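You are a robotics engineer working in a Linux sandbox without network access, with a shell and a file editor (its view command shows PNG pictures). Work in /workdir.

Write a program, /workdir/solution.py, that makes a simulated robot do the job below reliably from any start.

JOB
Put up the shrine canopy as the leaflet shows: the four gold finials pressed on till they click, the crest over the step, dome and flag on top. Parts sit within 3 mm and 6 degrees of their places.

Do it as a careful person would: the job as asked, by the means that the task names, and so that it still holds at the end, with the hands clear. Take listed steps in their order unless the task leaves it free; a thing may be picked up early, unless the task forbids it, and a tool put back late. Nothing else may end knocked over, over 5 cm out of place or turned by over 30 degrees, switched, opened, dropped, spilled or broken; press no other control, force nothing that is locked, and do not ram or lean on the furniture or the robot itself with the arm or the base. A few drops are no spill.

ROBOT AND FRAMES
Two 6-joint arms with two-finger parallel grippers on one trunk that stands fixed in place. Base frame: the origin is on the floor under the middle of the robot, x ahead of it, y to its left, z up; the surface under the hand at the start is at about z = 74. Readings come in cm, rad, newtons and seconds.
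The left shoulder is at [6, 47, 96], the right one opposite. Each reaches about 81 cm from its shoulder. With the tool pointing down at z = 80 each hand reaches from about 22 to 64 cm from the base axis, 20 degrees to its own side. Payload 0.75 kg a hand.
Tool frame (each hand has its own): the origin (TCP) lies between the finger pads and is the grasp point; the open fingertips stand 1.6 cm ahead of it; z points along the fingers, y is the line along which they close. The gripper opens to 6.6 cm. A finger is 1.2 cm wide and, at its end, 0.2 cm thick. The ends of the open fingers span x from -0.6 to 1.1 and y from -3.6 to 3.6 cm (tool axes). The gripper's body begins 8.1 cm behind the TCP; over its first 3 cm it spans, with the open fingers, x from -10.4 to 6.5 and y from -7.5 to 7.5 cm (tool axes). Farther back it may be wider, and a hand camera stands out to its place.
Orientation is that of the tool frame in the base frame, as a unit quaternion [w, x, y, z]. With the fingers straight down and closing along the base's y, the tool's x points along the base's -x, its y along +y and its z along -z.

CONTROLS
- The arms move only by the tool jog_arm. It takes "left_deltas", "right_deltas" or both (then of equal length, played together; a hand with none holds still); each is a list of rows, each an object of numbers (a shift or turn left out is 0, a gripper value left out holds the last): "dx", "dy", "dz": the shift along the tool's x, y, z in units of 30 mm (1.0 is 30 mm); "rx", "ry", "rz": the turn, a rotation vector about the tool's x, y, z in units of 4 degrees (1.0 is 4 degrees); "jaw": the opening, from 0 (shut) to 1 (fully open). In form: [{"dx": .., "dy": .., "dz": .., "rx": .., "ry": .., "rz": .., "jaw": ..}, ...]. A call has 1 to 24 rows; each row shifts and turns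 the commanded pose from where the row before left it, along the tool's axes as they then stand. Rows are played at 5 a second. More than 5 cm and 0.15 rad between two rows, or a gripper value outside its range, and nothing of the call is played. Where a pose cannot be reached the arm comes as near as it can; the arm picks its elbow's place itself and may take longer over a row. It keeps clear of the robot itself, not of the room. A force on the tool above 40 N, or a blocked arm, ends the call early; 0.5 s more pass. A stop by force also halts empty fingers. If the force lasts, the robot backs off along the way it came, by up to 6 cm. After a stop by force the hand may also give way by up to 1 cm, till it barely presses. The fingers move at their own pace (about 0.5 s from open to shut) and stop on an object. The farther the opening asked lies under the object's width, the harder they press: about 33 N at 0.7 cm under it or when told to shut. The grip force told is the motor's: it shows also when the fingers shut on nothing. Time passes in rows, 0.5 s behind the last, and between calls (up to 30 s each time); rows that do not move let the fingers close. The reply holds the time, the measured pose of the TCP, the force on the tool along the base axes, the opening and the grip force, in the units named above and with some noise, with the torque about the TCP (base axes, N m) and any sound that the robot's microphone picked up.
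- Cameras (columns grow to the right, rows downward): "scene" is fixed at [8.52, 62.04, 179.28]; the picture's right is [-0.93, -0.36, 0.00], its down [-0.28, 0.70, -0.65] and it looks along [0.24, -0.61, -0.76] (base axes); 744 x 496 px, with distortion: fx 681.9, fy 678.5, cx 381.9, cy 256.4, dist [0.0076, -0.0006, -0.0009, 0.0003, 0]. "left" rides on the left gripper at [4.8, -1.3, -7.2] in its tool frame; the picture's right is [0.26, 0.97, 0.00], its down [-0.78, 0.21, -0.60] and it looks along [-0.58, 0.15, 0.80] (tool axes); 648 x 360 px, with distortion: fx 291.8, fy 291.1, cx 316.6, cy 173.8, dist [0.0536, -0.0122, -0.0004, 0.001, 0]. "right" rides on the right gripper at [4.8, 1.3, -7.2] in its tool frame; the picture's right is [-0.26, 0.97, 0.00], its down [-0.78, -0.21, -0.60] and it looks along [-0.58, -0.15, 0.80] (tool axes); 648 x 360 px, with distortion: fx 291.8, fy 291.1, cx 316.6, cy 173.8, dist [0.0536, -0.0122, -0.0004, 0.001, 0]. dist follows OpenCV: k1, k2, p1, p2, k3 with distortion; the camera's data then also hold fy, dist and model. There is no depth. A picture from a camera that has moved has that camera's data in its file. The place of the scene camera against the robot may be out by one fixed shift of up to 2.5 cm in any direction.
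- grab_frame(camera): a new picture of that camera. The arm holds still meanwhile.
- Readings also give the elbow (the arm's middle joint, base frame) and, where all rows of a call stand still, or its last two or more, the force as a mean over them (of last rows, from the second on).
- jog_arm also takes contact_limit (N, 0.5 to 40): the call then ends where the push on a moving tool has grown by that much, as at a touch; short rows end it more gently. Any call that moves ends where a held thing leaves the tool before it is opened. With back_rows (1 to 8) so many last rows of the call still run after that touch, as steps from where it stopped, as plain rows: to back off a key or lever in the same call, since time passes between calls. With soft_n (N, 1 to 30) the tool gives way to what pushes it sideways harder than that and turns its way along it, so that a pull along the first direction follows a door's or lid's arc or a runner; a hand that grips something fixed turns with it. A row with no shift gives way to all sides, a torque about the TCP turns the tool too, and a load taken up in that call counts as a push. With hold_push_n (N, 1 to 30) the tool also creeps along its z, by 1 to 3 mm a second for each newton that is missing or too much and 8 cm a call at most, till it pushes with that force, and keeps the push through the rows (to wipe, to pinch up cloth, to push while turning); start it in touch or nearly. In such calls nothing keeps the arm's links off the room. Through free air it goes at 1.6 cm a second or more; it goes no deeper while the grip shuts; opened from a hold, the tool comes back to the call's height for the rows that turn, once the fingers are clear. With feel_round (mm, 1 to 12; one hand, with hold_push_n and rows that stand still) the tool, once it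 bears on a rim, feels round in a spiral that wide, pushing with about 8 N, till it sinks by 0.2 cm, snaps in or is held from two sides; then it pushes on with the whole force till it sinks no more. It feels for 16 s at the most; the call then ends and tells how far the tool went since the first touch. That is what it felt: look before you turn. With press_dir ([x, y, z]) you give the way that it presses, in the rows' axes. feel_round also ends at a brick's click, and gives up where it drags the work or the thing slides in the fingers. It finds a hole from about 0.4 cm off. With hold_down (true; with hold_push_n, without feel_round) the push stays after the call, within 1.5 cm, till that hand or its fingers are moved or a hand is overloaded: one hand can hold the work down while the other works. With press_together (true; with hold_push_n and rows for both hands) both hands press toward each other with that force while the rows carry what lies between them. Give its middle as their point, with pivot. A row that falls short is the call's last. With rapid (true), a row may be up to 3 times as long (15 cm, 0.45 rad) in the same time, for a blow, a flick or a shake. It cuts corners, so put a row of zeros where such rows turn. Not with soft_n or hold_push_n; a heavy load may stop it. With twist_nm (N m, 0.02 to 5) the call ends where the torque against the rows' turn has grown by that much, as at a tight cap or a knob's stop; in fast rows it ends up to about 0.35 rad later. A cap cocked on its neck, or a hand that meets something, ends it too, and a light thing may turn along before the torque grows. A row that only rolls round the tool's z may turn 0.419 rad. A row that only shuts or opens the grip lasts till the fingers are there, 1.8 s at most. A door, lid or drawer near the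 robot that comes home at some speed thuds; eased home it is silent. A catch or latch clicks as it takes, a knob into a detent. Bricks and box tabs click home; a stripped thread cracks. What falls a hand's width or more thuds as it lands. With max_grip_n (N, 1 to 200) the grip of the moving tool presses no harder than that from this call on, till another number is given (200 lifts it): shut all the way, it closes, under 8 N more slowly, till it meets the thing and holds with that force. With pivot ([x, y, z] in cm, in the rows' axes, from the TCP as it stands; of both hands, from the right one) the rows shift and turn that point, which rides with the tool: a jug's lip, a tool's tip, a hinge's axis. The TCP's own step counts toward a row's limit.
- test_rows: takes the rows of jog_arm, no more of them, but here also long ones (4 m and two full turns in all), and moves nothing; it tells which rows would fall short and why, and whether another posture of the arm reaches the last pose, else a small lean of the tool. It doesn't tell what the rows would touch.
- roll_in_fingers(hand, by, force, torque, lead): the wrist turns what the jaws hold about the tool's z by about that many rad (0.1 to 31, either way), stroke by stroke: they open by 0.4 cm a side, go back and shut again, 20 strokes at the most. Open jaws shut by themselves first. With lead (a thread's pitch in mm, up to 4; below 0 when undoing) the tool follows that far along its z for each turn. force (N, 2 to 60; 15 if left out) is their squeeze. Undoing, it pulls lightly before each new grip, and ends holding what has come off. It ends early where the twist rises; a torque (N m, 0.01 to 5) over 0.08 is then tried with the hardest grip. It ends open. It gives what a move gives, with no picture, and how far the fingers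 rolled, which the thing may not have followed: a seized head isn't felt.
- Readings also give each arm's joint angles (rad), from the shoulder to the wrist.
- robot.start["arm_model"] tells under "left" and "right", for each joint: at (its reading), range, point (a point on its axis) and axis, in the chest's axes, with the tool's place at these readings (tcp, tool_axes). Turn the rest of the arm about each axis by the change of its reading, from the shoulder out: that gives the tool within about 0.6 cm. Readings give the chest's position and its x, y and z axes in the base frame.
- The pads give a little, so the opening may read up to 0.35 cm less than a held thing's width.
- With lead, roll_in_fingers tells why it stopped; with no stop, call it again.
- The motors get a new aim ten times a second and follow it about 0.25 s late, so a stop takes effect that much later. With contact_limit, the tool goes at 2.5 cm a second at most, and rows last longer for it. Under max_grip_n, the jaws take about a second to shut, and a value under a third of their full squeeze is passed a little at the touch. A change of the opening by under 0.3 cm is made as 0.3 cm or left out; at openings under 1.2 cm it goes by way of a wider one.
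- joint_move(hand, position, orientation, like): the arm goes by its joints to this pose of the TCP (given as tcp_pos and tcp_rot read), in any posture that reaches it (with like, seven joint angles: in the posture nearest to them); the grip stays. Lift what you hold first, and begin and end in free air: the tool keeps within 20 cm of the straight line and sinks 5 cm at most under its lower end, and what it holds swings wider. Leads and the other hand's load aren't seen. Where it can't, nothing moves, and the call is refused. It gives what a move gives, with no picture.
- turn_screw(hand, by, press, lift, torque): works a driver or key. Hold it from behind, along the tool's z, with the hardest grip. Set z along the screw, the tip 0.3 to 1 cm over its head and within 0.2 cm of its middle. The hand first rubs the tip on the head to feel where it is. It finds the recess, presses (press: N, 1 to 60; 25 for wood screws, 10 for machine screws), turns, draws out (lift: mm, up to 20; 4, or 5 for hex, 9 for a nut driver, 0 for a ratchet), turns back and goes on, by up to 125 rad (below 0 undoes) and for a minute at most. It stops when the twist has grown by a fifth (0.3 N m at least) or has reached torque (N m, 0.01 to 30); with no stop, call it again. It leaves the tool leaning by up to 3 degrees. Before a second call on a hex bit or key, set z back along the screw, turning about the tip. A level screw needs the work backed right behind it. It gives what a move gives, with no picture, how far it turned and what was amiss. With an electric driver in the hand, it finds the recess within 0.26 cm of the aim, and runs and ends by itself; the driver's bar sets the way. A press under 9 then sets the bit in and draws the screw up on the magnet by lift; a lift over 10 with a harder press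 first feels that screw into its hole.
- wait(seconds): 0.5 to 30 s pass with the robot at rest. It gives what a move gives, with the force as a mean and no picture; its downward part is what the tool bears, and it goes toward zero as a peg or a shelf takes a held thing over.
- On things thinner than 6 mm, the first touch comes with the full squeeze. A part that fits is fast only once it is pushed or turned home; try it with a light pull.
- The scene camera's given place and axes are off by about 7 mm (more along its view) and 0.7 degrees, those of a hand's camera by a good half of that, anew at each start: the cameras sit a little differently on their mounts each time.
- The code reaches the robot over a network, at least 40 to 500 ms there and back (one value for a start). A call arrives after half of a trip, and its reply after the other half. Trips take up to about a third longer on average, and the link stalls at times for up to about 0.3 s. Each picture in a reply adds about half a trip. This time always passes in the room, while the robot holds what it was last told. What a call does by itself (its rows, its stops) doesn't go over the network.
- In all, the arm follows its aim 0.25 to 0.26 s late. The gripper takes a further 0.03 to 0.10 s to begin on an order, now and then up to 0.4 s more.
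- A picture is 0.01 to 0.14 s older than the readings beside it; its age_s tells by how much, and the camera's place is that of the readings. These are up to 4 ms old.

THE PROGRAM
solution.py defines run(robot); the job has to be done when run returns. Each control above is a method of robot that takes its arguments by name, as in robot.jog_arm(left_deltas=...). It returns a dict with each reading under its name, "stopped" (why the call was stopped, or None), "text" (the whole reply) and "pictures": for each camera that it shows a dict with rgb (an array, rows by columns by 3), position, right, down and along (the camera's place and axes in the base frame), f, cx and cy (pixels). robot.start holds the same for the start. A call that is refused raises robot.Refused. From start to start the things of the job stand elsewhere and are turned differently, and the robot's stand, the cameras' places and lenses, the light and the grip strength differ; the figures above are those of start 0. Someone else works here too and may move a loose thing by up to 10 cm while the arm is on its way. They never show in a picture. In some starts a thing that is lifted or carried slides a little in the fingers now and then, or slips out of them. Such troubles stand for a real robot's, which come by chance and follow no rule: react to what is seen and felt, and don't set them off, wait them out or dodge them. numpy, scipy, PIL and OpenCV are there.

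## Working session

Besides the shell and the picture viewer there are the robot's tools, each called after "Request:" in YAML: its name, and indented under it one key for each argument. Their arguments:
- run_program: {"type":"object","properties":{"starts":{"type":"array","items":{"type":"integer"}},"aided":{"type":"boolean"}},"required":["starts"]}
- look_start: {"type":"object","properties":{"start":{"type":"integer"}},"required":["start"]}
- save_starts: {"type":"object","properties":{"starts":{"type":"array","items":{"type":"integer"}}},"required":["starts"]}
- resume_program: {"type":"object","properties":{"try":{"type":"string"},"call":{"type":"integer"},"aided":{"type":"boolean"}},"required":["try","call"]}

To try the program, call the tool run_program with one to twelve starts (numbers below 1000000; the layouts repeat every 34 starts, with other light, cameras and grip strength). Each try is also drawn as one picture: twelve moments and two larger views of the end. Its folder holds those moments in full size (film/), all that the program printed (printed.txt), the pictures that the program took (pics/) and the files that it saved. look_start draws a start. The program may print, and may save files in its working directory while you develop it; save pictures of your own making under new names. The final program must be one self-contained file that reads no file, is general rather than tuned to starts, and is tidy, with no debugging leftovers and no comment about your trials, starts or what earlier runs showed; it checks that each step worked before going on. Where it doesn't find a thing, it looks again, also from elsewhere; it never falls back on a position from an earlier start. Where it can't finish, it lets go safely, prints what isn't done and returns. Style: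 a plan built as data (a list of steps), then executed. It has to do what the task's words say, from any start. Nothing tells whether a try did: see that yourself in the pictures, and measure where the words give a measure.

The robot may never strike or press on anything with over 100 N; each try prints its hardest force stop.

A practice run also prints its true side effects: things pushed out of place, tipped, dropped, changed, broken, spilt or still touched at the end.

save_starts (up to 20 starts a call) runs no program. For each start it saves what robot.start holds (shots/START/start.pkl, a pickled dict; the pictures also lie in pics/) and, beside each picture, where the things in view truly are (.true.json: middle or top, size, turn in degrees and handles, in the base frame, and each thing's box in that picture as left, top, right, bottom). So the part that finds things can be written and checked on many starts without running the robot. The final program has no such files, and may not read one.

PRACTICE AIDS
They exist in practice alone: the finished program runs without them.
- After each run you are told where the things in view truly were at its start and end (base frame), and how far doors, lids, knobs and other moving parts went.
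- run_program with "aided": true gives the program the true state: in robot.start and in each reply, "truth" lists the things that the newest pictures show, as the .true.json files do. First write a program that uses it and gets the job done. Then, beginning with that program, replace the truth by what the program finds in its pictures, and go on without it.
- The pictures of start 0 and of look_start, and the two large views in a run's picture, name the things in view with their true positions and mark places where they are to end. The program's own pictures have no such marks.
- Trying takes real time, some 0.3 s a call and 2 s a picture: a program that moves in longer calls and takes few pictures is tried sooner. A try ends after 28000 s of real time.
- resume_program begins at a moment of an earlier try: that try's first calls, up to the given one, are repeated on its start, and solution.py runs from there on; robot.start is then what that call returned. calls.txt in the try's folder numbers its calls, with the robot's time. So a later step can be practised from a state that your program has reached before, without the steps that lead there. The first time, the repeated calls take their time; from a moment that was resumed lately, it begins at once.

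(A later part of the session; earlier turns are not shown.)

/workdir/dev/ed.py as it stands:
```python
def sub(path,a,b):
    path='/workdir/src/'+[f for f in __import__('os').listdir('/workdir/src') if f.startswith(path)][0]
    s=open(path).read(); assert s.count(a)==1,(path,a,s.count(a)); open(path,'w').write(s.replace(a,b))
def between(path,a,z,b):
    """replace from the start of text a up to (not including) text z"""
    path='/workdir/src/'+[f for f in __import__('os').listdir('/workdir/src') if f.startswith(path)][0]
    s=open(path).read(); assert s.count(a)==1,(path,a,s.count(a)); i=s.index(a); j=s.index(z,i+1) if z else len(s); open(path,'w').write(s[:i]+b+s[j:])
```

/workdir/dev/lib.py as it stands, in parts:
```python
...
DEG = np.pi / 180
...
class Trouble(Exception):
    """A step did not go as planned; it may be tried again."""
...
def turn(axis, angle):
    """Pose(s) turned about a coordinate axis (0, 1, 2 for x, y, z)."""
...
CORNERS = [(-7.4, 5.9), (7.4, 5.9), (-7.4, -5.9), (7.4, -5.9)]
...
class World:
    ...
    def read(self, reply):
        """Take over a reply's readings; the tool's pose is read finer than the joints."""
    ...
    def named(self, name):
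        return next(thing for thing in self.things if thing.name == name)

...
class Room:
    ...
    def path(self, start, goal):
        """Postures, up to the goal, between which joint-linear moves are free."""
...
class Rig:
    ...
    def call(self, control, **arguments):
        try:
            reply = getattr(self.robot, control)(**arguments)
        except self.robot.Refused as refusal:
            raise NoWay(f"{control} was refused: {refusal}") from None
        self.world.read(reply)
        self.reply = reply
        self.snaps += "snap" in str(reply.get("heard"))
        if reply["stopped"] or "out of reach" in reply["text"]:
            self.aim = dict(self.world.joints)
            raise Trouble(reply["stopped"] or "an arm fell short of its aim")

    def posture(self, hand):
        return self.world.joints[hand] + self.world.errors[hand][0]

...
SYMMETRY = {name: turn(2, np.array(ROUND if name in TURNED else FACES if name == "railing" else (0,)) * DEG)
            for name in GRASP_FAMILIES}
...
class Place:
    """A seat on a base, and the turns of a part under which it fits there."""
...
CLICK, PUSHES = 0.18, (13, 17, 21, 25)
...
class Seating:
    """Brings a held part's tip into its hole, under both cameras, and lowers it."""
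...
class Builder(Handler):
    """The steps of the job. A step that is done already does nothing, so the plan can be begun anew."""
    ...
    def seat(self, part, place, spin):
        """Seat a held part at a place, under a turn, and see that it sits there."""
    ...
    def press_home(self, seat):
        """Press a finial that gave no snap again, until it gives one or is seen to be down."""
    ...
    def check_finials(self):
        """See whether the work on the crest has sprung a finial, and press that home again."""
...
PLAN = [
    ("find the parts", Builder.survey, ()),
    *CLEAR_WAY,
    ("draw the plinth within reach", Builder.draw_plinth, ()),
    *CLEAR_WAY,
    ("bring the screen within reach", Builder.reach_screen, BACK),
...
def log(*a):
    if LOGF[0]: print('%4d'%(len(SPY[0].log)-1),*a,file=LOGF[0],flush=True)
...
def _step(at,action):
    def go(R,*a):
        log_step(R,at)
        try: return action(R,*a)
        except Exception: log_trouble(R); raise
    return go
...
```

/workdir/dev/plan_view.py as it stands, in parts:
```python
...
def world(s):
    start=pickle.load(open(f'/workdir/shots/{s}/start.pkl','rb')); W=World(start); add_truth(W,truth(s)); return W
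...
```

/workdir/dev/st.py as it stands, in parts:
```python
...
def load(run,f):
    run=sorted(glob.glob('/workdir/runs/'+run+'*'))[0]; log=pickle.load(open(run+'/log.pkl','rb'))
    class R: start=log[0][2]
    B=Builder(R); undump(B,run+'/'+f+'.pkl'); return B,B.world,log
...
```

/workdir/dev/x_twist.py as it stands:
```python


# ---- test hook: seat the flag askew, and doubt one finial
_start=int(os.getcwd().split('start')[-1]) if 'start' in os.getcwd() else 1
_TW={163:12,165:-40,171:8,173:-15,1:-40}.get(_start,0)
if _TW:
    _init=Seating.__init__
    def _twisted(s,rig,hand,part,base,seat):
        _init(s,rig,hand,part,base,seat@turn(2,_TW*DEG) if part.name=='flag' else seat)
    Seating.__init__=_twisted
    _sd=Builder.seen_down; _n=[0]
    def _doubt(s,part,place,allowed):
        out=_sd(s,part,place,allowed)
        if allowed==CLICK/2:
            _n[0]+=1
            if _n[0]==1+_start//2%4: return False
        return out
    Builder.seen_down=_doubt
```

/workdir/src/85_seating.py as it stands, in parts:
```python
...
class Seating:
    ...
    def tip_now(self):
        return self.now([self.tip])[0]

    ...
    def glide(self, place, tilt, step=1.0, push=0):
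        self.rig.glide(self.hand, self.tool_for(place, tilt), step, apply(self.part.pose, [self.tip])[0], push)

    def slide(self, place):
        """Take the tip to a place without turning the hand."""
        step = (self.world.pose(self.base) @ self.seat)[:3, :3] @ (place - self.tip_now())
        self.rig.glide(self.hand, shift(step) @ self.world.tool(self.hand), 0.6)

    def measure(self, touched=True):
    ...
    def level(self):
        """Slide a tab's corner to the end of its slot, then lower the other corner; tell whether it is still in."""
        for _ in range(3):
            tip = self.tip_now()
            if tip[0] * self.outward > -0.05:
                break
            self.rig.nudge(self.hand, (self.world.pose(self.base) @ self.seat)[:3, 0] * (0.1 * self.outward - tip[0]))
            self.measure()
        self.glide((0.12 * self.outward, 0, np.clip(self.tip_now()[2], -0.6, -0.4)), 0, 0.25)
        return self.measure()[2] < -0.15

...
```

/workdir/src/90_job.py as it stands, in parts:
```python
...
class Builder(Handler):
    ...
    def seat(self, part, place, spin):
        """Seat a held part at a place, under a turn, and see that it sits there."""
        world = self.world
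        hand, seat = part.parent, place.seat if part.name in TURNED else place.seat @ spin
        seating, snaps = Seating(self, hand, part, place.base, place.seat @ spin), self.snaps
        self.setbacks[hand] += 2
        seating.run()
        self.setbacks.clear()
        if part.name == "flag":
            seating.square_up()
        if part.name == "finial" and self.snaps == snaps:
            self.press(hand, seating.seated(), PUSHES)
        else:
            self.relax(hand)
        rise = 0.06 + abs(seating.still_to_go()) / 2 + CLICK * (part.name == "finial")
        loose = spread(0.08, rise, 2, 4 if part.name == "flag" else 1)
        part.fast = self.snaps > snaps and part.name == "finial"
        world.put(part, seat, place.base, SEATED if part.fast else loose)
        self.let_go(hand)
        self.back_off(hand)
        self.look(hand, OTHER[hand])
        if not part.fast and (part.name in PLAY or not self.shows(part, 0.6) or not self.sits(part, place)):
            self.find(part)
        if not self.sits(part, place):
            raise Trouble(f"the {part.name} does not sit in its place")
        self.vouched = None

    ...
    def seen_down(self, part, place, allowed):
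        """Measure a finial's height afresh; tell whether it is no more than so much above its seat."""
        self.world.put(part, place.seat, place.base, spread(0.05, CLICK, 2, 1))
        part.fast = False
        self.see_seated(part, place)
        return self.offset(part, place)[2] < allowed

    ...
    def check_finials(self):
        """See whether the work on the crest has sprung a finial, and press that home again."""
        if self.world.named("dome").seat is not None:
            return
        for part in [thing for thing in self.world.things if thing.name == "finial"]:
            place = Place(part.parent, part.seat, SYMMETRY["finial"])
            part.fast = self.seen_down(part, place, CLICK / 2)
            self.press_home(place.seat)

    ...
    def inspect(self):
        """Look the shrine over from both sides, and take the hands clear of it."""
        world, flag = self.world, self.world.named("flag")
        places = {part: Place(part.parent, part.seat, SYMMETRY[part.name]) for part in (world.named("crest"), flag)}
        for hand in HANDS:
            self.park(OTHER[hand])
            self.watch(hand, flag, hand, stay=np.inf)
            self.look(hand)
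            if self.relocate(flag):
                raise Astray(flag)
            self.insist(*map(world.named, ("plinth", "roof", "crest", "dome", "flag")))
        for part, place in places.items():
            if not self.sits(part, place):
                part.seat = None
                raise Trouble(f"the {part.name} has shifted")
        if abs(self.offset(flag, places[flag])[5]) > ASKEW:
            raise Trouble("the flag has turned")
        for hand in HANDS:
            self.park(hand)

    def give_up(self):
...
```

```bash
cd /workdir && python3 - <<'E'
import sys; sys.path.insert(0,'dev')
from ed import *
sub('60','''        self.snaps += "snap" in str(reply.get("heard"))
''','''        self.listen(str(reply.get("heard")))
''')
sub('60','''    def posture(self, hand):
''','''    def listen(self, heard):
        """Keep count of the finials that have snapped home. A pop doesn't tell which one has sprung again."""
        self.snaps += heard.count("snap") - heard.count("pop")
        if "pop" in heard:
            for thing in self.world.things:
                thing.fast = False

    def posture(self, hand):
''')
sub('90','''        seating, snaps = Seating(self, hand, part, place.base, place.seat @ spin), self.snaps
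        self.setbacks[hand] += 2
''','''        self.setbacks[hand] += 2
        seating, snaps = Seating(self, hand, part, place.base, place.seat @ spin), self.snaps
''')
sub('90','''        """See whether the work on the crest has sprung a finial, and press that home again."""
''','''        """Press again each finial that may have sprung since it was pressed: by a pop, or by its height."""
''')
sub('90','''            part.fast = self.seen_down(part, place, CLICK / 2)
''','''            part.fast = part.fast and self.seen_down(part, place, CLICK / 2)
''')
sub('90','''            raise Trouble("the flag has turned")
''','''            raise Trouble("the flag has turned")
        if not all(thing.fast for thing in world.things if thing.name == "finial"):
            raise Trouble("a finial has sprung")
''')
E
sed -n '/def seat(/,/def note_seated/p;/def press_shoulder/,/def point_flag/p' src/90_job.py
```

```text
    def seat(self, part, place, spin):
        """Seat a held part at a place, under a turn, and see that it sits there."""
        world = self.world
        hand, seat = part.parent, place.seat if part.name in TURNED else place.seat @ spin
        self.setbacks[hand] += 2
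        seating, snaps = Seating(self, hand, part, place.base, place.seat @ spin), self.snaps
        seating.run()
        self.setbacks.clear()
        if part.name == "flag":
            seating.square_up()
        if part.name == "finial" and self.snaps == snaps:
            self.press(hand, seating.seated(), PUSHES)
        else:
            self.relax(hand)
        rise = 0.06 + abs(seating.still_to_go()) / 2 + CLICK * (part.name == "finial")
        loose = spread(0.08, rise, 2, 4 if part.name == "flag" else 1)
        part.fast = self.snaps > snaps and part.name == "finial"
        world.put(part, seat, place.base, SEATED if part.fast else loose)
        self.let_go(hand)
        self.back_off(hand)
        self.look(hand, OTHER[hand])
        if not part.fast and (part.name in PLAY or not self.shows(part, 0.6) or not self.sits(part, place)):
            self.find(part)
        if not self.sits(part, place):
            raise Trouble(f"the {part.name} does not sit in its place")
        self.vouched = None

    def note_seated(self, part, place):
    def press_shoulder(self, part):
        """Press on a finial's shoulder with the finger tips."""
        tools = self.world.pose(part) @ ON_SHOULDER
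        hand, index = self.best_hand(part, tools, np.full(len(tools), KNOB), 15 * lean_of(tools @ DOWN) ** 2)
        tool = ON_SHOULDER[index]
        self.reach_for(hand, part, shift(0, 0, 0.3) @ tool, KNOB)
        self.jaws(hand, KNOB)
        part.fast = self.press(hand, self.world.pose(part) @ tool, PUSHES)
        self.jaws(hand, opening(KNOB))
        self.back_off(hand)

    def seen_down(self, part, place, allowed):
        """Measure a finial's height afresh; tell whether it is no more than so much above its seat."""
        self.world.put(part, place.seat, place.base, spread(0.05, CLICK, 2, 1))
        part.fast = False
        self.see_seated(part, place)
        return self.offset(part, place)[2] < allowed

    def press_home(self, seat):
        """Press a finial that gave no snap again, until it gives one or is seen to be down."""
        part = next(thing for thing in self.world.things if thing.seat is seat)
        place = Place(part.parent, seat, SYMMETRY[part.name])
        for allowed in (0.06, 0.1, 0.14, 0.18):
            if not part.fast:
                self.press_shoulder(part)
                self.world.put(part, seat, place.base, SEATED)
                part.fast = part.fast or self.seen_down(part, place, allowed)
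        if not part.fast:
            raise Trouble("the finial does not snap home")
        part.seat = seat
        self.setbacks.clear()

    def check_finials(self):
        """Press again each finial that may have sprung since it was pressed: by a pop, or by its height."""
        if self.world.named("dome").seat is not None:
            return
        for part in [thing for thing in self.world.things if thing.name == "finial"]:
            place = Place(part.parent, part.seat, SYMMETRY["finial"])
            part.fast = part.fast and self.seen_down(part, place, CLICK / 2)
            self.press_home(place.seat)

    def point_flag(self, seat):
```

```bash
cd /workdir && python3 - <<'E'
import sys; sys.path.insert(0,'dev')
from ed import *
between('60','    def listen(self, heard):','    def posture(self, hand):','')
sub('60','''        self.listen(str(reply.get("heard")))
''','''        heard = str(reply.get("heard"))
        self.snaps += heard.count("snap") - heard.count("pop")  # A finial snaps home, and pops if it springs again.
''')
between('90','    def check_finials(self):','    def point_flag','''    def check_finials(self):
        """Press again a finial that is seen to stand high and, after a pop, each in turn until the snap is back."""
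        if self.snaps >= len(CORNERS) and self.world.named("dome").seat is not None:
            return
        for part in [thing for thing in self.world.things if thing.name == "finial"]:
            place = Place(part.parent, part.seat, SYMMETRY["finial"])
            part.fast = self.snaps >= len(CORNERS) and self.seen_down(part, place, CLICK / 2)
            self.press_home(place.seat)
        self.snaps = len(CORNERS)

''')
sub('90','''        if not all(thing.fast for thing in world.things if thing.name == "finial"):
''','''        if self.snaps < len(CORNERS):
''')
E
for s in 191 167 172 165; do echo "## $s"; sed -n '/== crest/,/== see that the fin/p' runs/047_start$s/log.txt | grep -v close | cut -c1-170; done; grep -c "  tip" runs/047_*/log.txt runs/044_*/log.txt
```

```text
## 191
 706 == crest t 918.9 cpu 169
 706 crest right 9 0.0 [0.  0.  2.3]
 730    tip [ 1.24 -1.17  2.82] rot [-0.11 -9.9  -0.71] [-5.7, -11.2, -2.5] 21/21 45/46 51/87 309/365 [([27.6, -0.2, 95.7], 10)]
 734    tip [ 0.47 -0.01  1.25] rot [-0.24 -9.    0.06] [11.0, 24.9, 3.6] 22/28 45/46 42/84 316/373 [([28.8, 0.5, 94.1], 9)]
 738    tip [ 0.47  0.03 -0.64] rot [-0.12 -9.08  0.13] [-8.5, -18.4, -1.5] 22/23 30/32 40/75 299/338 [([28.8, 0.5, 92.3], 9)]
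 741    tip [ 0.45  0.04 -0.61] rot [-0.25 -9.2   0.32] [-10.0, -22.7, -0.9] 22/23 34/36 34/70 291/337 [([28.9, 0.9, 92.3], 9)]
 744    tip [ 0.07  0.01 -0.61] rot [-0.32 -9.07  0.58] [-9.9, -23.4, 0.1] 22/23 33/34 39/78 288/332 [([28.9, 1.4, 92.3], 9)]
 747    tip [ 0.04  0.02 -0.61] rot [-0.35 -9.27  0.62] [-10.7, -25.6, -1.6] 22/23 32/34 39/75 286/328 [([29.0, 1.5, 92.3], 9)]
 750    tip [-0.06  0.02 -0.58] rot [ 0.07 -0.41  0.23] [9.2, 18.5, 3.3] 22/22 26/26 37/77 288/336 [([28.9, 1.1, 92.1], 1)]
 753    tip [-0.08  0.08 -0.95] rot [ 0.38 -0.02 -0.25] [8.4, 18.4, 1.9] 26/28 33/36 39/77 308/340 [([28.9, 0.9, 91.7], 0)]
 770    confirm crest True 42/47 [29.52  0.53 90.07] rel [-0.02 -6.77  0.99 -0.29  0.08  0.08]
 770    seated [-0.02  0.03 -0.01 -0.29  0.08  0.08] 42/47 [([28.8, 0.7, 91.6], 0)]
 770 == see that the finials are still down t 1002.4 cpu 180
## 167
 887 == crest t 1275.8 cpu 188
 887 crest right 9 0.0 [0.  0.  2.3]
 915    tip [ 0.1  -0.05  2.93] rot [ 0.1  -9.27  0.13] [-2.5, -4.7, 0.4] 23/31 29/40 64/105 196/217 [([30.6, -7.1, 95.8], 9)]
 918    tip [ 0.33 -0.04  1.18] rot [ 0.24 -9.32  0.04] [5.3, 10.7, 3.7] 23/29 40/47 46/83 188/205 [([30.6, -7.3, 94.0], 9)]
 923    tip [ 0.34  0.   -0.42] rot [ 0.29 -9.09  0.23] [3.7, 3.6, 4.6] 25/26 27/35 39/73 174/194 [([30.6, -7.3, 92.5], 9)]
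 926    tip [ 0.4   0.04 -0.65] rot [ 0.36 -9.6   0.54] [-7.8, -15.8, -0.3] 22/25 27/34 35/70 163/185 [([30.7, -7.2, 92.3], 9)]
 929    tip [ 0.34  0.05 -0.64] rot [ 0.26 -9.77  0.66] [-8.2, -17.2, 1.0] 23/25 27/35 38/76 166/194 [([30.7, -6.9, 92.3], 9)]
 932    tip [ 0.07  0.05 -0.64] rot [ 0.2  -9.9   0.65] [-9.5, -18.1, 1.5] 24/26 27/31 40/78 161/186 [([30.8, -6.5, 92.3], 9)]
 935    tip [-0.08  0.07 -0.63] rot [-0.52  0.16 -0.03] [7.7, 13.3, 1.4] 21/21 24/36 39/74 168/190 [([30.8, -6.9, 92.0], 1)]
 938    tip [-0.07  0.13 -0.97] rot [ 0.05  0.04 -0.45] [8.6, 13.4, 2.4] 28/30 24/34 39/71 169/191 [([30.8, -7.0, 91.7], 0)]
 954    confirm crest True 44/52 [30.63 -7.33 90.03] rel [-0.02 -6.73  0.99  0.1  -0.14  0.05]
 954    seated [-0.02  0.07 -0.01  0.1  -0.14  0.05] 44/52 [([30.7, -7.3, 91.6], 0)]
 954 == see that the finials are still down t 1369.2 cpu 202
## 172
 932 == crest t 1375.1 cpu 210
 932 crest right 10 15.0 [ 0.1  -0.    2.29]
 960    tip [-0.07  0.1   3.16] rot [0.03 8.64 0.51] [-4.6, -5.6, 0.1] 25/26 31/43 129/192 160/169 [([35.4, -0.1, 96.0], 8)]
 963    tip [-0.29  0.07  1.14] rot [-0.17  8.91  0.02] [2.9, 2.4, 5.3] 22/29 35/45 85/151 155/175 [([35.4, 0.1, 94.0], 8)]
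 968    tip [-0.38  0.08 -0.29] rot [-0.09  8.5   0.08] [2.1, 2.6, 5.4] 21/25 28/37 66/112 125/146 [([35.4, 0.2, 92.6], 9)]
 971    tip [-0.33  0.01 -0.48] rot [-0.29  8.46  0.04] [3.2, 3.2, 4.7] 18/21 27/34 49/99 109/143 [([35.4, 0.2, 92.4], 8)]
 974    tip [-0.29 -0.03 -0.65] rot [-0.54  8.86 -0.02] [9.7, 12.2, 9.0] 17/20 17/29 54/102 114/150 [([35.3, 0.1, 92.2], 9)]
 977    tip [-0.28 -0.06 -0.63] rot [-0.43  9.16 -0.06] [10.8, 13.6, 10.6] 16/21 20/33 45/101 114/156 [([35.3, -0.1, 92.3], 9)]
 980    tip [-0.18 -0.06 -0.65] rot [-0.4   7.94 -0.38] [10.1, 15.2, 9.8] 18/21 21/32 45/94 125/165 [([35.1, -0.5, 92.2], 8)]
 983    tip [ 0.05 -0.05 -0.58] rot [ 0.09 -0.13 -0.16] [-9.6, -14.1, -3.9] 20/21 25/30 46/91 110/147 [([35.1, -0.3, 92.1], 0)]
 986    tip [ 0.05 -0.04 -0.96] rot [0.02 0.21 0.07] [2.8, 4.1, 6.5] 23/26 21/39 47/94 98/140 [([35.1, -0.1, 91.7], 0)]
1001    confirm crest True 31/49 [35.25 -0.34 89.98] rel [ 0.01 -6.81  0.94 -0.76  0.53 -0.08]
1001    seated [ 0.01 -0.01 -0.06 -0.76  0.53 -0.08] 31/49 [([35.2, 0.1, 91.6], 0)]
1001 == see that the finials are still down t 1472.7 cpu 227
## 165
 807 == crest t 1260.7 cpu 143
 807 crest right 10 15.0 [ 0.1  -0.    2.29]
 833    tip [-0.25  0.18  3.05] rot [0.15 8.31 0.27] [-4.8, -6.0, 1.2] 16/20 30/44 111/156 142/177 [([40.9, -0.3, 96.0], 8)]
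 836    tip [-0.31  0.01  1.17] rot [ 0.05  8.8  -0.11] [3.1, 3.0, 3.0] 18/22 29/41 103/140 119/149 [([40.7, -0.3, 94.1], 9)]
 841    tip [-0.34 -0.01 -0.54] rot [-0.2   8.6   0.11] [1.7, 1.2, 4.5] 11/14 21/32 65/87 115/146 [([40.7, -0.2, 92.4], 9)]
 844    tip [-0.3  -0.04 -0.72] rot [-0.42  9.3   0.42] [10.9, 13.7, 9.4] 13/14 23/33 56/76 114/146 [([40.6, -0.3, 92.3], 9)]
 847    tip [-0.29 -0.06 -0.69] rot [-0.54  8.95  0.21] [11.3, 13.8, 10.3] 14/14 24/35 55/72 110/157 [([40.5, -0.7, 92.3], 9)]
 850    tip [-0.22 -0.05 -0.69] rot [-0.55  9.06  0.18] [10.8, 14.3, 10.7] 11/13 22/30 55/76 96/161 [([40.5, -0.9, 92.3], 9)]
 853    tip [ 0.04 -0.04 -0.58] rot [ 0.1  -0.25 -0.35] [-11.4, -13.0, -3.0] 12/12 24/29 46/67 108/161 [([40.5, -0.7, 92.1], 1)]
 856    tip [ 0.03 -0.04 -1.03] rot [ 0.16 -0.12 -0.15] [1.7, 1.9, 5.0] 15/19 16/22 42/59 95/161 [([40.5, -0.6, 91.7], 0)]
 869    relocated crest [54 58] [39.96 -0.01 90.07] 1.035098030354505
 875    confirm crest True 54/58 [39.99 -0.03 90.04] rel [ 0.08 -6.85  1.    1.25 -0.18 -0.76]
 875    seated [ 0.08 -0.05  0.    1.25 -0.18 -0.76] 54/58 [([40.5, -0.4, 91.6], 0)]
 875 == see that the finials are still down t 1378.0 cpu 164
runs/047_start163/log.txt:83
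runs/047_start164/log.txt:104
runs/047_start165/log.txt:79
runs/047_start167/log.txt:95
runs/047_start170/log.txt:77
runs/047_start171/log.txt:85
runs/047_start172/log.txt:103
runs/047_start173/log.txt:75
runs/047_start174/log.txt:89
runs/047_start191/log.txt:79
runs/044_start108/log.txt:84
runs/044_start109/log.txt:92
runs/044_start110/log.txt:87
runs/044_start111/log.txt:81
runs/044_start112/log.txt:87
runs/044_start113/log.txt:93
runs/044_start114/log.txt:85
runs/044_start120/log.txt:83
runs/044_start138/log.txt:109
runs/044_start139/log.txt:84
```

```bash
cd /workdir && cat > tmp/drag.py <<'E'
"""drag.py run: how far the plinth truly moved during each step"""
import sys,glob,pickle,numpy as np,re
for r in sorted(glob.glob('runs/%s*'%sys.argv[1])):
    L=open(r+'/log.txt').read().split('\n'); P=pickle.load(open(r+'/log.pkl','rb'))
    steps=[(int(l.split()[0]),l.split('== ')[1].split(' t ')[0]) for l in L if '==' in l]+[(len(P),'')]
    pl=[(k,np.r_[t['centre'][:2],t['yaw'],t['tilt']]) for k,(_,_,rep) in enumerate(P) for t in rep.get('truth') or [] if t['name']=='canopy plinth']
    out=[]
    for (a,n),(b,_) in zip(steps,steps[1:]):
        q=np.array([p for k,p in pl if a<=k<b])
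        if len(q)>1 and not any(w in n for w in('draw','find','way')):
            d=np.linalg.norm(q[:,:2]-q[0,:2],axis=1).max()
            if d>0.25 or q[:,3].max()>0: out.append('%s %.1f%s'%(''.join(w[0] for w in n.split()[:-1])+n.split()[-1][:4],d,' T%d'%q[:,3].max() if q[:,3].max() else ''))
    print(r[-3:],' | '.join(out))
E
python3 tmp/drag.py 047; python3 tmp/drag.py 044;  for s in 164 174; do echo "## $s"; sed -n '/== back screen/,/== back right pillar/p' runs/047_start$s/log.txt | grep  "tip\|==" | cut -c1-150; done
```

```text
163 
164 rrail 0.4
165 
167 
170 lrail 0.3
171 rrail 0.4
172 
173 
174 
191 
108 
109 rrail 0.4
110 
111 
112 rrail 0.6
113 rrail 0.4
114 lrail 0.3
120 
138 
139 frpill 2.1
## 164
 177 == back screen t 284.2 cpu 93
 207    tip [-0.32 -0.41  2.34] rot [-0.9  -3.66  0.15] [-3.7, 1.9, 0.2] 8/23 88/92 89/89 149/173 [([39.2, -2.2, 85.6], 4)]
 210    tip [ 0.3  -0.05  1.07] rot [-0.18 -4.81 -0.02] [2.0, -2.6, 4.4] 11/20 92/94 92/93 147/174 [([39.4, -2.7, 84.4], 5)]
 216    tip [ 0.17 -0.05 -0.57] rot [-0.91 -3.13  0.13] [-9.8, 10.9, 0.7] 11/19 67/69 91/92 114/142 [([39.5, -2.8, 82.6], 3)]
 219    tip [ 0.24 -0.04 -0.63] rot [-1.02 -3.44  0.31] [7.1, -7.5, 7.7] 14/20 68/70 89/90 125/149 [([39.5, -2.8, 82.6], 4)]
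 222    tip [ 0.3  -0.04 -1.1 ] rot [-1.33 -6.13  0.31] [9.2, -10.0, 6.7] 10/16 64/64 86/86 118/148 [([39.6, -2.6, 82.3], 7)]
 225    tip [ 0.3  -0.05 -1.28] rot [-0.9  -7.31  0.05] [10.7, -15.2, 5.0] 11/15 63/64 83/83 91/120 [([39.5, -2.4, 82.2], 7)]
 228    tip [ 0.22 -0.05 -0.22] rot [-0.26 -1.04 -0.07] [-12.3, 17.0, 3.4] 9/15 71/72 84/84 117/142 [([39.4, -3.1, 82.8], 1)]
 231    tip [ 0.35  0.06 -0.21] rot [-0.55 -1.19  0.1 ] [-11.8, 18.3, 6.6] 9/18 74/76 100/100 96/122 [([39.5, -3.2, 82.8], 1)]
 234    tip [ 0.47  0.07 -0.66] rot [-0.52 -3.69  0.2 ] [3.0, -1.6, 13.9] 10/19 63/65 99/100 100/126 [([39.5, -3.0, 82.6], 4)]
 238    tip [0.35 0.04 0.79] rot [ 0.24 -5.2  -0.29] [13.9, -18.6, -1.8] 3/24 75/87 96/97 139/166 [([39.5, -2.8, 84.1], 6)]
 243    tip [ 0.27  0.05 -0.04] rot [ 1.33 -3.87 -0.18] [-9.7, 12.8, 5.6] 9/33 77/78 83/85 111/137 [([39.4, -2.8, 83.2], 5)]
 246    tip [ 0.29  0.14 -0.04] rot [ 1.99 -2.92 -0.01] [-0.2, 0.2, 7.8] 12/23 79/83 99/101 97/126 [([39.4, -3.0, 83.1], 4)]
 249    tip [ 0.29  0.08 -0.06] rot [ 2.66 -0.46 -0.17] [4.0, -5.4, 8.3] 11/24 87/89 95/96 100/128 [([39.3, -3.2, 82.9], 3)]
 254    tip [0.26 0.25 2.07] rot [ 3.01 -0.37 -0.31] [2.4, -4.1, -4.6] 10/26 91/96 110/110 109/122 [([39.4, -3.2, 85.0], 3)]
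 257    tip [0.41 0.04 0.92] rot [-0.07 -4.61  0.01] [13.0, -18.0, -2.2] 10/25 97/99 104/104 100/122 [([39.5, -2.9, 84.2], 4)]
 262    tip [0.4  0.14 0.  ] rot [ 0.8  -3.97  0.01] [4.4, -3.5, 7.7] 16/25 81/84 107/107 68/89 [([39.5, -3.0, 83.2], 4)]
 265    tip [ 0.38  0.08 -0.01] rot [ 1.42 -1.35 -0.2 ] [11.4, -14.9, 6.3] 14/21 75/78 93/93 61/87 [([39.4, -3.2, 83.0], 2)]
 268    tip [0.35 0.14 0.01] rot [ 1.6  -0.23 -0.11] [9.9, -9.3, 9.2] 23/31 81/84 103/104 57/77 [([39.4, -3.3, 82.9], 2)]
 272    tip [ 0.3  -0.13  0.95] rot [-0.13 -4.54  0.1 ] [12.8, -16.2, -2.4] 12/24 94/97 89/90 93/116 [([39.4, -2.8, 84.2], 4)]
 276    tip [ 0.24 -0.09 -0.55] rot [ 0.47 -4.34  0.13] [2.9, -1.1, 3.6] 13/28 69/72 89/89 58/79 [([39.3, -2.8, 82.7], 4)]
 279    tip [-0.05 -0.11 -0.99] rot [ 0.57 -4.17  0.16] [5.6, -5.8, 2.6] 9/17 65/67 93/93 57/76 [([39.3, -2.5, 82.2], 4)]
 282    tip [-0.12 -0.04 -0.8 ] rot [-0.05 -0.15 -0.12] [-7.0, 9.8, 0.6] 8/15 60/64 87/87 53/75 [([39.4, -2.9, 82.1], 0)]
 285    tip [ 0.06  0.04 -1.39] rot [-0.17 -0.14 -0.12] [-11.9, 15.2, 3.3] 11/17 75/78 83/83 58/77 [([39.5, -3.0, 81.5], 0)]
 309 == put the tray back t 458.3 cpu 108
 309 == right railing t 458.3 cpu 108
 365    tip [0.08 1.41 2.83] rot [0.84 7.37 0.23] [1.0, 0.6, 4.0] 16/23 76/92 198/207 154/178 [([32.9, -11.7, 82.6], 7)]
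 369    tip [-0.31 -0.05  1.36] rot [ 0.29  7.02 -0.01] [-1.1, 2.4, 4.3] 14/24 73/88 143/183 130/161 [([33.4, -10.3, 81.1], 7)]
 374    tip [-0.37 -0.01 -0.57] rot [0.27 7.22 0.08] [-1.0, 1.1, 4.4] 6/11 57/73 121/124 107/132 [([33.5, -10.3, 79.1], 7)]
 377    tip [-0.13 -0.03 -0.68] rot [0.27 7.85 0.31] [5.1, 4.6, 0.7] 8/10 53/72 121/131 111/133 [([33.2, -10.3, 79.0], 7)]
 380    tip [-0.08  0.03 -0.71] rot [0.35 7.75 0.57] [5.3, 7.4, 1.1] 6/12 52/69 118/126 105/131 [([33.0, -10.4, 79.0], 7)]
 383    tip [-0.12  0.04 -0.77] rot [0.45 7.71 0.98] [5.3, 5.8, 0.8] 7/11 55/70 119/124 98/129 [([32.9, -10.4, 78.9], 7)]
 386    tip [-0.03  0.04 -0.77] rot [-0.01  0.41  0.72] [0.7, 0.1, -1.5] 9/10 54/64 87/103 101/137 [([33.0, -10.6, 78.6], 1)]
 389    tip [-0.03 -0.04 -1.33] rot [-0.23  0.72 -0.07] [-5.3, -8.9, 7.3] 6/11 63/85 59/98 89/117 [([33.0, -10.5, 78.0], 1)]
 392    tip [-0.07 -0.06 -1.34] rot [ 0.13  1.22 -0.11] [-6.3, -7.6, 7.6] 8/14 61/75 52/93 88/116 [([33.0, -10.5, 78.0], 0)]
 395    tip [-0.1  -0.04 -1.37] rot [ 0.58  1.09 -0.28] [-5.2, -5.4, 11.8] 10/23 61/86 93/93 89/116 [([33.0, -10.5, 78.0], 0)]
 398    tip [-0.11 -0.02 -1.38] rot [ 0.18  0.61 -0.21] [0.4, 8.6, 2.5] 7/21 61/75 88/93 96/123 [([33.1, -10.5, 78.0], 1)]
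 418 == left railing t 597.6 cpu 120
 440    tip [-0.04 -1.15  3.03] rot [ 0.1  -7.06  0.08] [-6.2, 8.1, 0.2] 31/35 69/92 136/149 213/239 [([33.8, 5.4, 82.8], 7)]
 444    tip [ 0.32 -0.08  1.17] rot [ 0.01 -7.06 -0.35] [1.8, -2.0, 3.3] 27/34 67/81 117/132 206/225 [([33.4, 4.4, 80.9], 7)]
 449    tip [ 0.15  0.24 -0.06] rot [-0.31 -6.77 -0.66] [-8.2, 9.7, 4.6] 19/33 48/75 91/96 157/186 [([33.5, 4.0, 79.7], 7)]
 453    tip [0.37 0.08 1.27] rot [-0.17 -7.17  0.1 ] [9.7, -13.5, -2.7] 16/23 63/80 107/119 205/222 [([33.3, 4.2, 81.1], 7)]
 457    tip [ 0.36 -0.04 -0.54] rot [-0.19 -7.03 -0.  ] [2.4, -1.9, 4.0] 17/21 46/67 81/86 165/186 [([33.3, 4.3, 79.2], 7)]
 460    tip [ 0.28 -0.12 -0.79] rot [-0.44 -7.17 -0.25] [-9.9, 10.7, 1.0] 18/21 48/67 90/97 165/181 [([33.4, 4.4, 79.0], 7)]
 463    tip [ 0.01 -0.1  -0.81] rot [-0.23 -7.45 -0.3 ] [-9.0, 10.7, 0.8] 17/20 43/65 87/96 162/178 [([33.7, 4.4, 79.0], 8)]
 466    tip [ 0.02 -0.07 -0.73] rot [-0.18 -0.22  0.04] [9.5, -13.3, -4.0] 14/21 41/65 85/94 167/187 [([33.3, 4.3, 78.7], 1)]
 469    tip [ 0.02 -0.04 -1.42] rot [ 0.03  0.07 -0.18] [-0.6, 1.3, 7.4] 23/26 50/75 77/83 165/179 [([33.3, 4.3, 78.0], 1)]
 484 == back right pillar t 675.3 cpu 129
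## 174
 204 == back screen t 339.8 cpu 90
 227    tip [-0.46 -0.08  2.63] rot [-0.58 -3.61 -0.18] [-9.2, 7.7, -0.4] 17/17 86/91 83/87 108/110 [([46.8, 1.2, 85.8], 4)]
 230    tip [ 0.32 -0.07  0.99] rot [-0.12 -4.85  0.06] [4.2, -3.3, 4.1] 18/25 97/98 78/82 102/102 [([46.7, 0.5, 84.2], 5)]
 236    tip [ 0.24  0.   -0.68] rot [-0.98 -4.25  0.06] [-12.7, 10.8, -0.1] 17/18 80/82 65/71 42/42 [([46.9, 0.5, 82.6], 4)]
 239    tip [ 0.04  0.07 -0.82] rot [-1.07 -4.1  -0.09] [5.7, -4.5, 2.2] 18/18 78/79 61/67 34/34 [([47.0, 0.7, 82.4], 4)]
 242    tip [-0.05  0.01 -0.72] rot [ 0.29 -0.13 -0.01] [-16.2, 14.4, -2.1] 17/17 68/68 51/58 57/58 [([46.8, 0.4, 82.2], 0)]
 245    tip [-0.01  0.01 -1.42] rot [ 0.02 -0.03 -0.18] [-9.1, 10.1, 1.9] 19/38 106/106 47/52 38/38 [([46.8, 0.4, 81.5], 0)]
 262 == put the tray back t 432.6 cpu 96
 262 == right railing t 432.6 cpu 96
 290    tip [-0.1   0.16  2.85] rot [ 0.59 -5.79 -0.56] [-0.6, 0.0, 3.2] 20/30 63/83 49/56 117/124 [([40.5, -6.9, 82.5], 6)]
 293    tip [0.29 0.03 1.1 ] rot [ 0.2  -7.06 -0.19] [-5.9, 19.8, 4.5] 25/35 69/93 36/39 109/116 [([40.8, -7.1, 80.8], 7)]
 298    tip [ 0.38 -0.2   0.01] rot [-0.64 -7.26 -0.02] [-1.0, -1.7, 5.3] 33/37 72/88 35/36 86/95 [([40.9, -7.2, 79.8], 7)]
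 301    tip [ 0.45 -0.18 -0.01] rot [-0.83 -7.76 -0.48] [3.5, -17.1, 7.7] 32/37 75/92 37/37 87/95 [([40.9, -7.2, 79.8], 8)]
 304    tip [ 0.5  -0.17 -0.02] rot [-1.03 -7.2  -0.95] [3.8, -16.3, 8.0] 28/36 75/90 46/46 83/92 [([41.0, -7.2, 79.7], 7)]
 308    tip [ 0.44 -0.07  0.97] rot [-0.02 -6.74  0.23] [-4.8, 19.6, 3.1] 32/39 78/97 61/63 110/114 [([41.0, -7.1, 80.7], 7)]
 313    tip [ 0.2   0.06 -0.45] rot [-0.41 -6.45  0.41] [0.8, -4.7, 3.4] 30/38 63/82 23/23 86/90 [([40.8, -6.9, 79.2], 7)]
 316    tip [ 0.13  0.07 -0.63] rot [-0.75 -6.65  0.05] [2.7, -8.7, 1.3] 25/26 55/73 20/20 91/93 [([40.7, -6.9, 79.1], 7)]
 319    tip [ 0.08  0.07 -0.77] rot [-0.62 -6.82  0.08] [4.8, -10.4, 0.9] 18/19 54/73 17/17 94/103 [([40.6, -6.9, 78.9], 7)]
 322    tip [ 0.08  0.09 -0.92] rot [-0.27 -6.88  0.21] [6.2, -12.0, 0.8] 16/17 52/70 17/18 108/113 [([40.5, -6.8, 78.8], 7)]
 325    tip [-0.   -0.   -0.53] rot [-0.12  0.04  0.14] [1.8, -9.4, -7.1] 16/17 61/77 12/12 121/125 [([40.7, -6.9, 78.8], 0)]
 328    tip [ 0.05 -0.04 -1.21] rot [-0.16  0.11  0.07] [-1.2, 1.4, 3.9] 27/31 51/66 12/12 132/136 [([40.7, -6.9, 78.2], 0)]
 331    tip [ 0.08 -0.09 -1.38] rot [-0.68 -0.34  0.17] [-0.5, 1.4, 4.2] 37/40 73/85 14/21 120/127 [([40.7, -6.9, 78.0], 0)]
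 346 == left railing t 544.7 cpu 107
 371    tip [-0.18 -1.02  3.04] rot [ 0.01 -7.52  0.39] [-4.8, 5.6, 1.3] 27/30 60/93 111/113 130/183 [([41.4, 8.9, 82.8], 7)]
 375    tip [ 0.31 -0.07  1.34] rot [-0.15 -7.09 -0.12] [2.9, -2.2, 4.3] 23/28 57/83 79/83 172/183 [([40.9, 8.0, 81.1], 7)]
 380    tip [ 0.33 -0.01 -0.59] rot [-0.27 -7.36 -0.15] [0.3, -1.0, 3.6] 14/18 55/72 57/57 123/135 [([40.9, 7.9, 79.2], 7)]
 383    tip [ 0.33 -0.08 -0.81] rot [-0.65 -7.38 -0.21] [-13.6, 10.8, 1.2] 15/18 49/71 52/52 112/126 [([40.9, 8.0, 79.0], 7)]
 386    tip [-0.   -0.07 -0.95] rot [-0.71 -7.75 -0.17] [-14.9, 13.2, 0.4] 15/18 48/67 59/62 115/124 [([41.3, 7.9, 78.9], 8)]
 389    tip [-0.09 -0.02 -0.71] rot [-0.39 -0.25  0.13] [13.2, -14.0, -4.1] 15/18 51/68 58/58 134/148 [([41.0, 7.9, 78.7], 0)]
 392    tip [ 0.03  0.03 -1.28] rot [0.39 0.16 0.19] [3.0, -2.9, 3.1] 31/35 47/68 61/62 127/140 [([40.9, 7.9, 78.1], 0)]
 409 == back right pillar t 640.5 cpu 116
```

```bash
cd /workdir && python3 - <<'E'
import sys; sys.path.insert(0,'dev')
from ed import *
between('85','''        for _ in range(3):
            tip = self.tip_now()
            if tip[0] * self.outward''','        self.glide((0.12 * self.outward','''        for beyond in (0.08, 0.16, 0.24):
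            tip = self.tip_now()
            if tip[0] * self.outward > -0.06:
                break
            self.slide((beyond * self.outward, tip[1] / 2, max(tip[2], -0.45)))
            self.measure()
''')
s=open('dev/x_twist.py').read()
s=s.replace("_TW={163:12,165:-40,171:8,173:-15,1:-40}.get(_start,0)","_TW={175:-12,179:20,183:-8}.get(_start,0)")
s=s.replace("""        _init(s,rig,hand,part,base,seat@turn(2,_TW*DEG) if part.name=='flag' else seat)
""","""        try: _init(s,rig,hand,part,base,seat@turn(2,_TW*DEG) if part.name=='flag' else seat)
        except NoWay: _init(s,rig,hand,part,base,seat@turn(2,-_TW*DEG) if part.name=='flag' else seat)
""")
s=s[:s.index("    _sd=Builder.seen_down")]+"""    _cf=Builder.check_finials; _n=[0]
    def _popped(s):
        if not _n[0]: s.snaps-=1
        _n[0]=1; return _cf(s)
    _at=[t for t,_,_ in PLAN].index('see that the finials are still down')
    PLAN[_at]=(PLAN[_at][0],_step(_at,_popped),())
"""
open('dev/x_twist.py','w').write(s)
E
sed -n '/def level/,/def run/p' src/85_seating.py; bash dev/build.sh dev/x_twist.py; python3 -c "import solution"
```

```text
    def level(self):
        """Slide a tab's corner to the end of its slot, then lower the other corner; tell whether it is still in."""
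        for beyond in (0.08, 0.16, 0.24):
            tip = self.tip_now()
            if tip[0] * self.outward > -0.06:
                break
            self.slide((beyond * self.outward, tip[1] / 2, max(tip[2], -0.45)))
            self.measure()
        self.glide((0.12 * self.outward, 0, np.clip(self.tip_now()[2], -0.6, -0.4)), 0, 0.25)
        return self.measure()[2] < -0.15

    def lower(self):
        """Lower the part step by step, with a light push where it stalls; tell whether it came down."""
        stalls, rest = 0, CLICK if self.part.name == "finial" else 0
        while self.still_to_go() > rest + 0.12 and stalls < 3 and (not stalls or self.rig.push_on(self.hand) < 13):
            before = self.still_to_go()
            self.glide((0, 0, max(rest - 0.12, before - 0.9) - self.depth), 0, 0.4, 3 * stalls)
            self.measure()
            stalls += self.still_to_go() > before - 0.12
        return self.still_to_go() < 0.55

    def square_up(self):
        """Take out the twist that a round peg lets a part keep."""
        for _ in range(3):
            if abs(heading(np.diff(self.now([(0, 0, 0), (1, 0, 0)]), axis=0)[0])) > 1.5 * DEG:
                self.glide(self.tip_now() * (0, 0, 1), 0, 0.4)
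                self.measure()

    def run(self):
```

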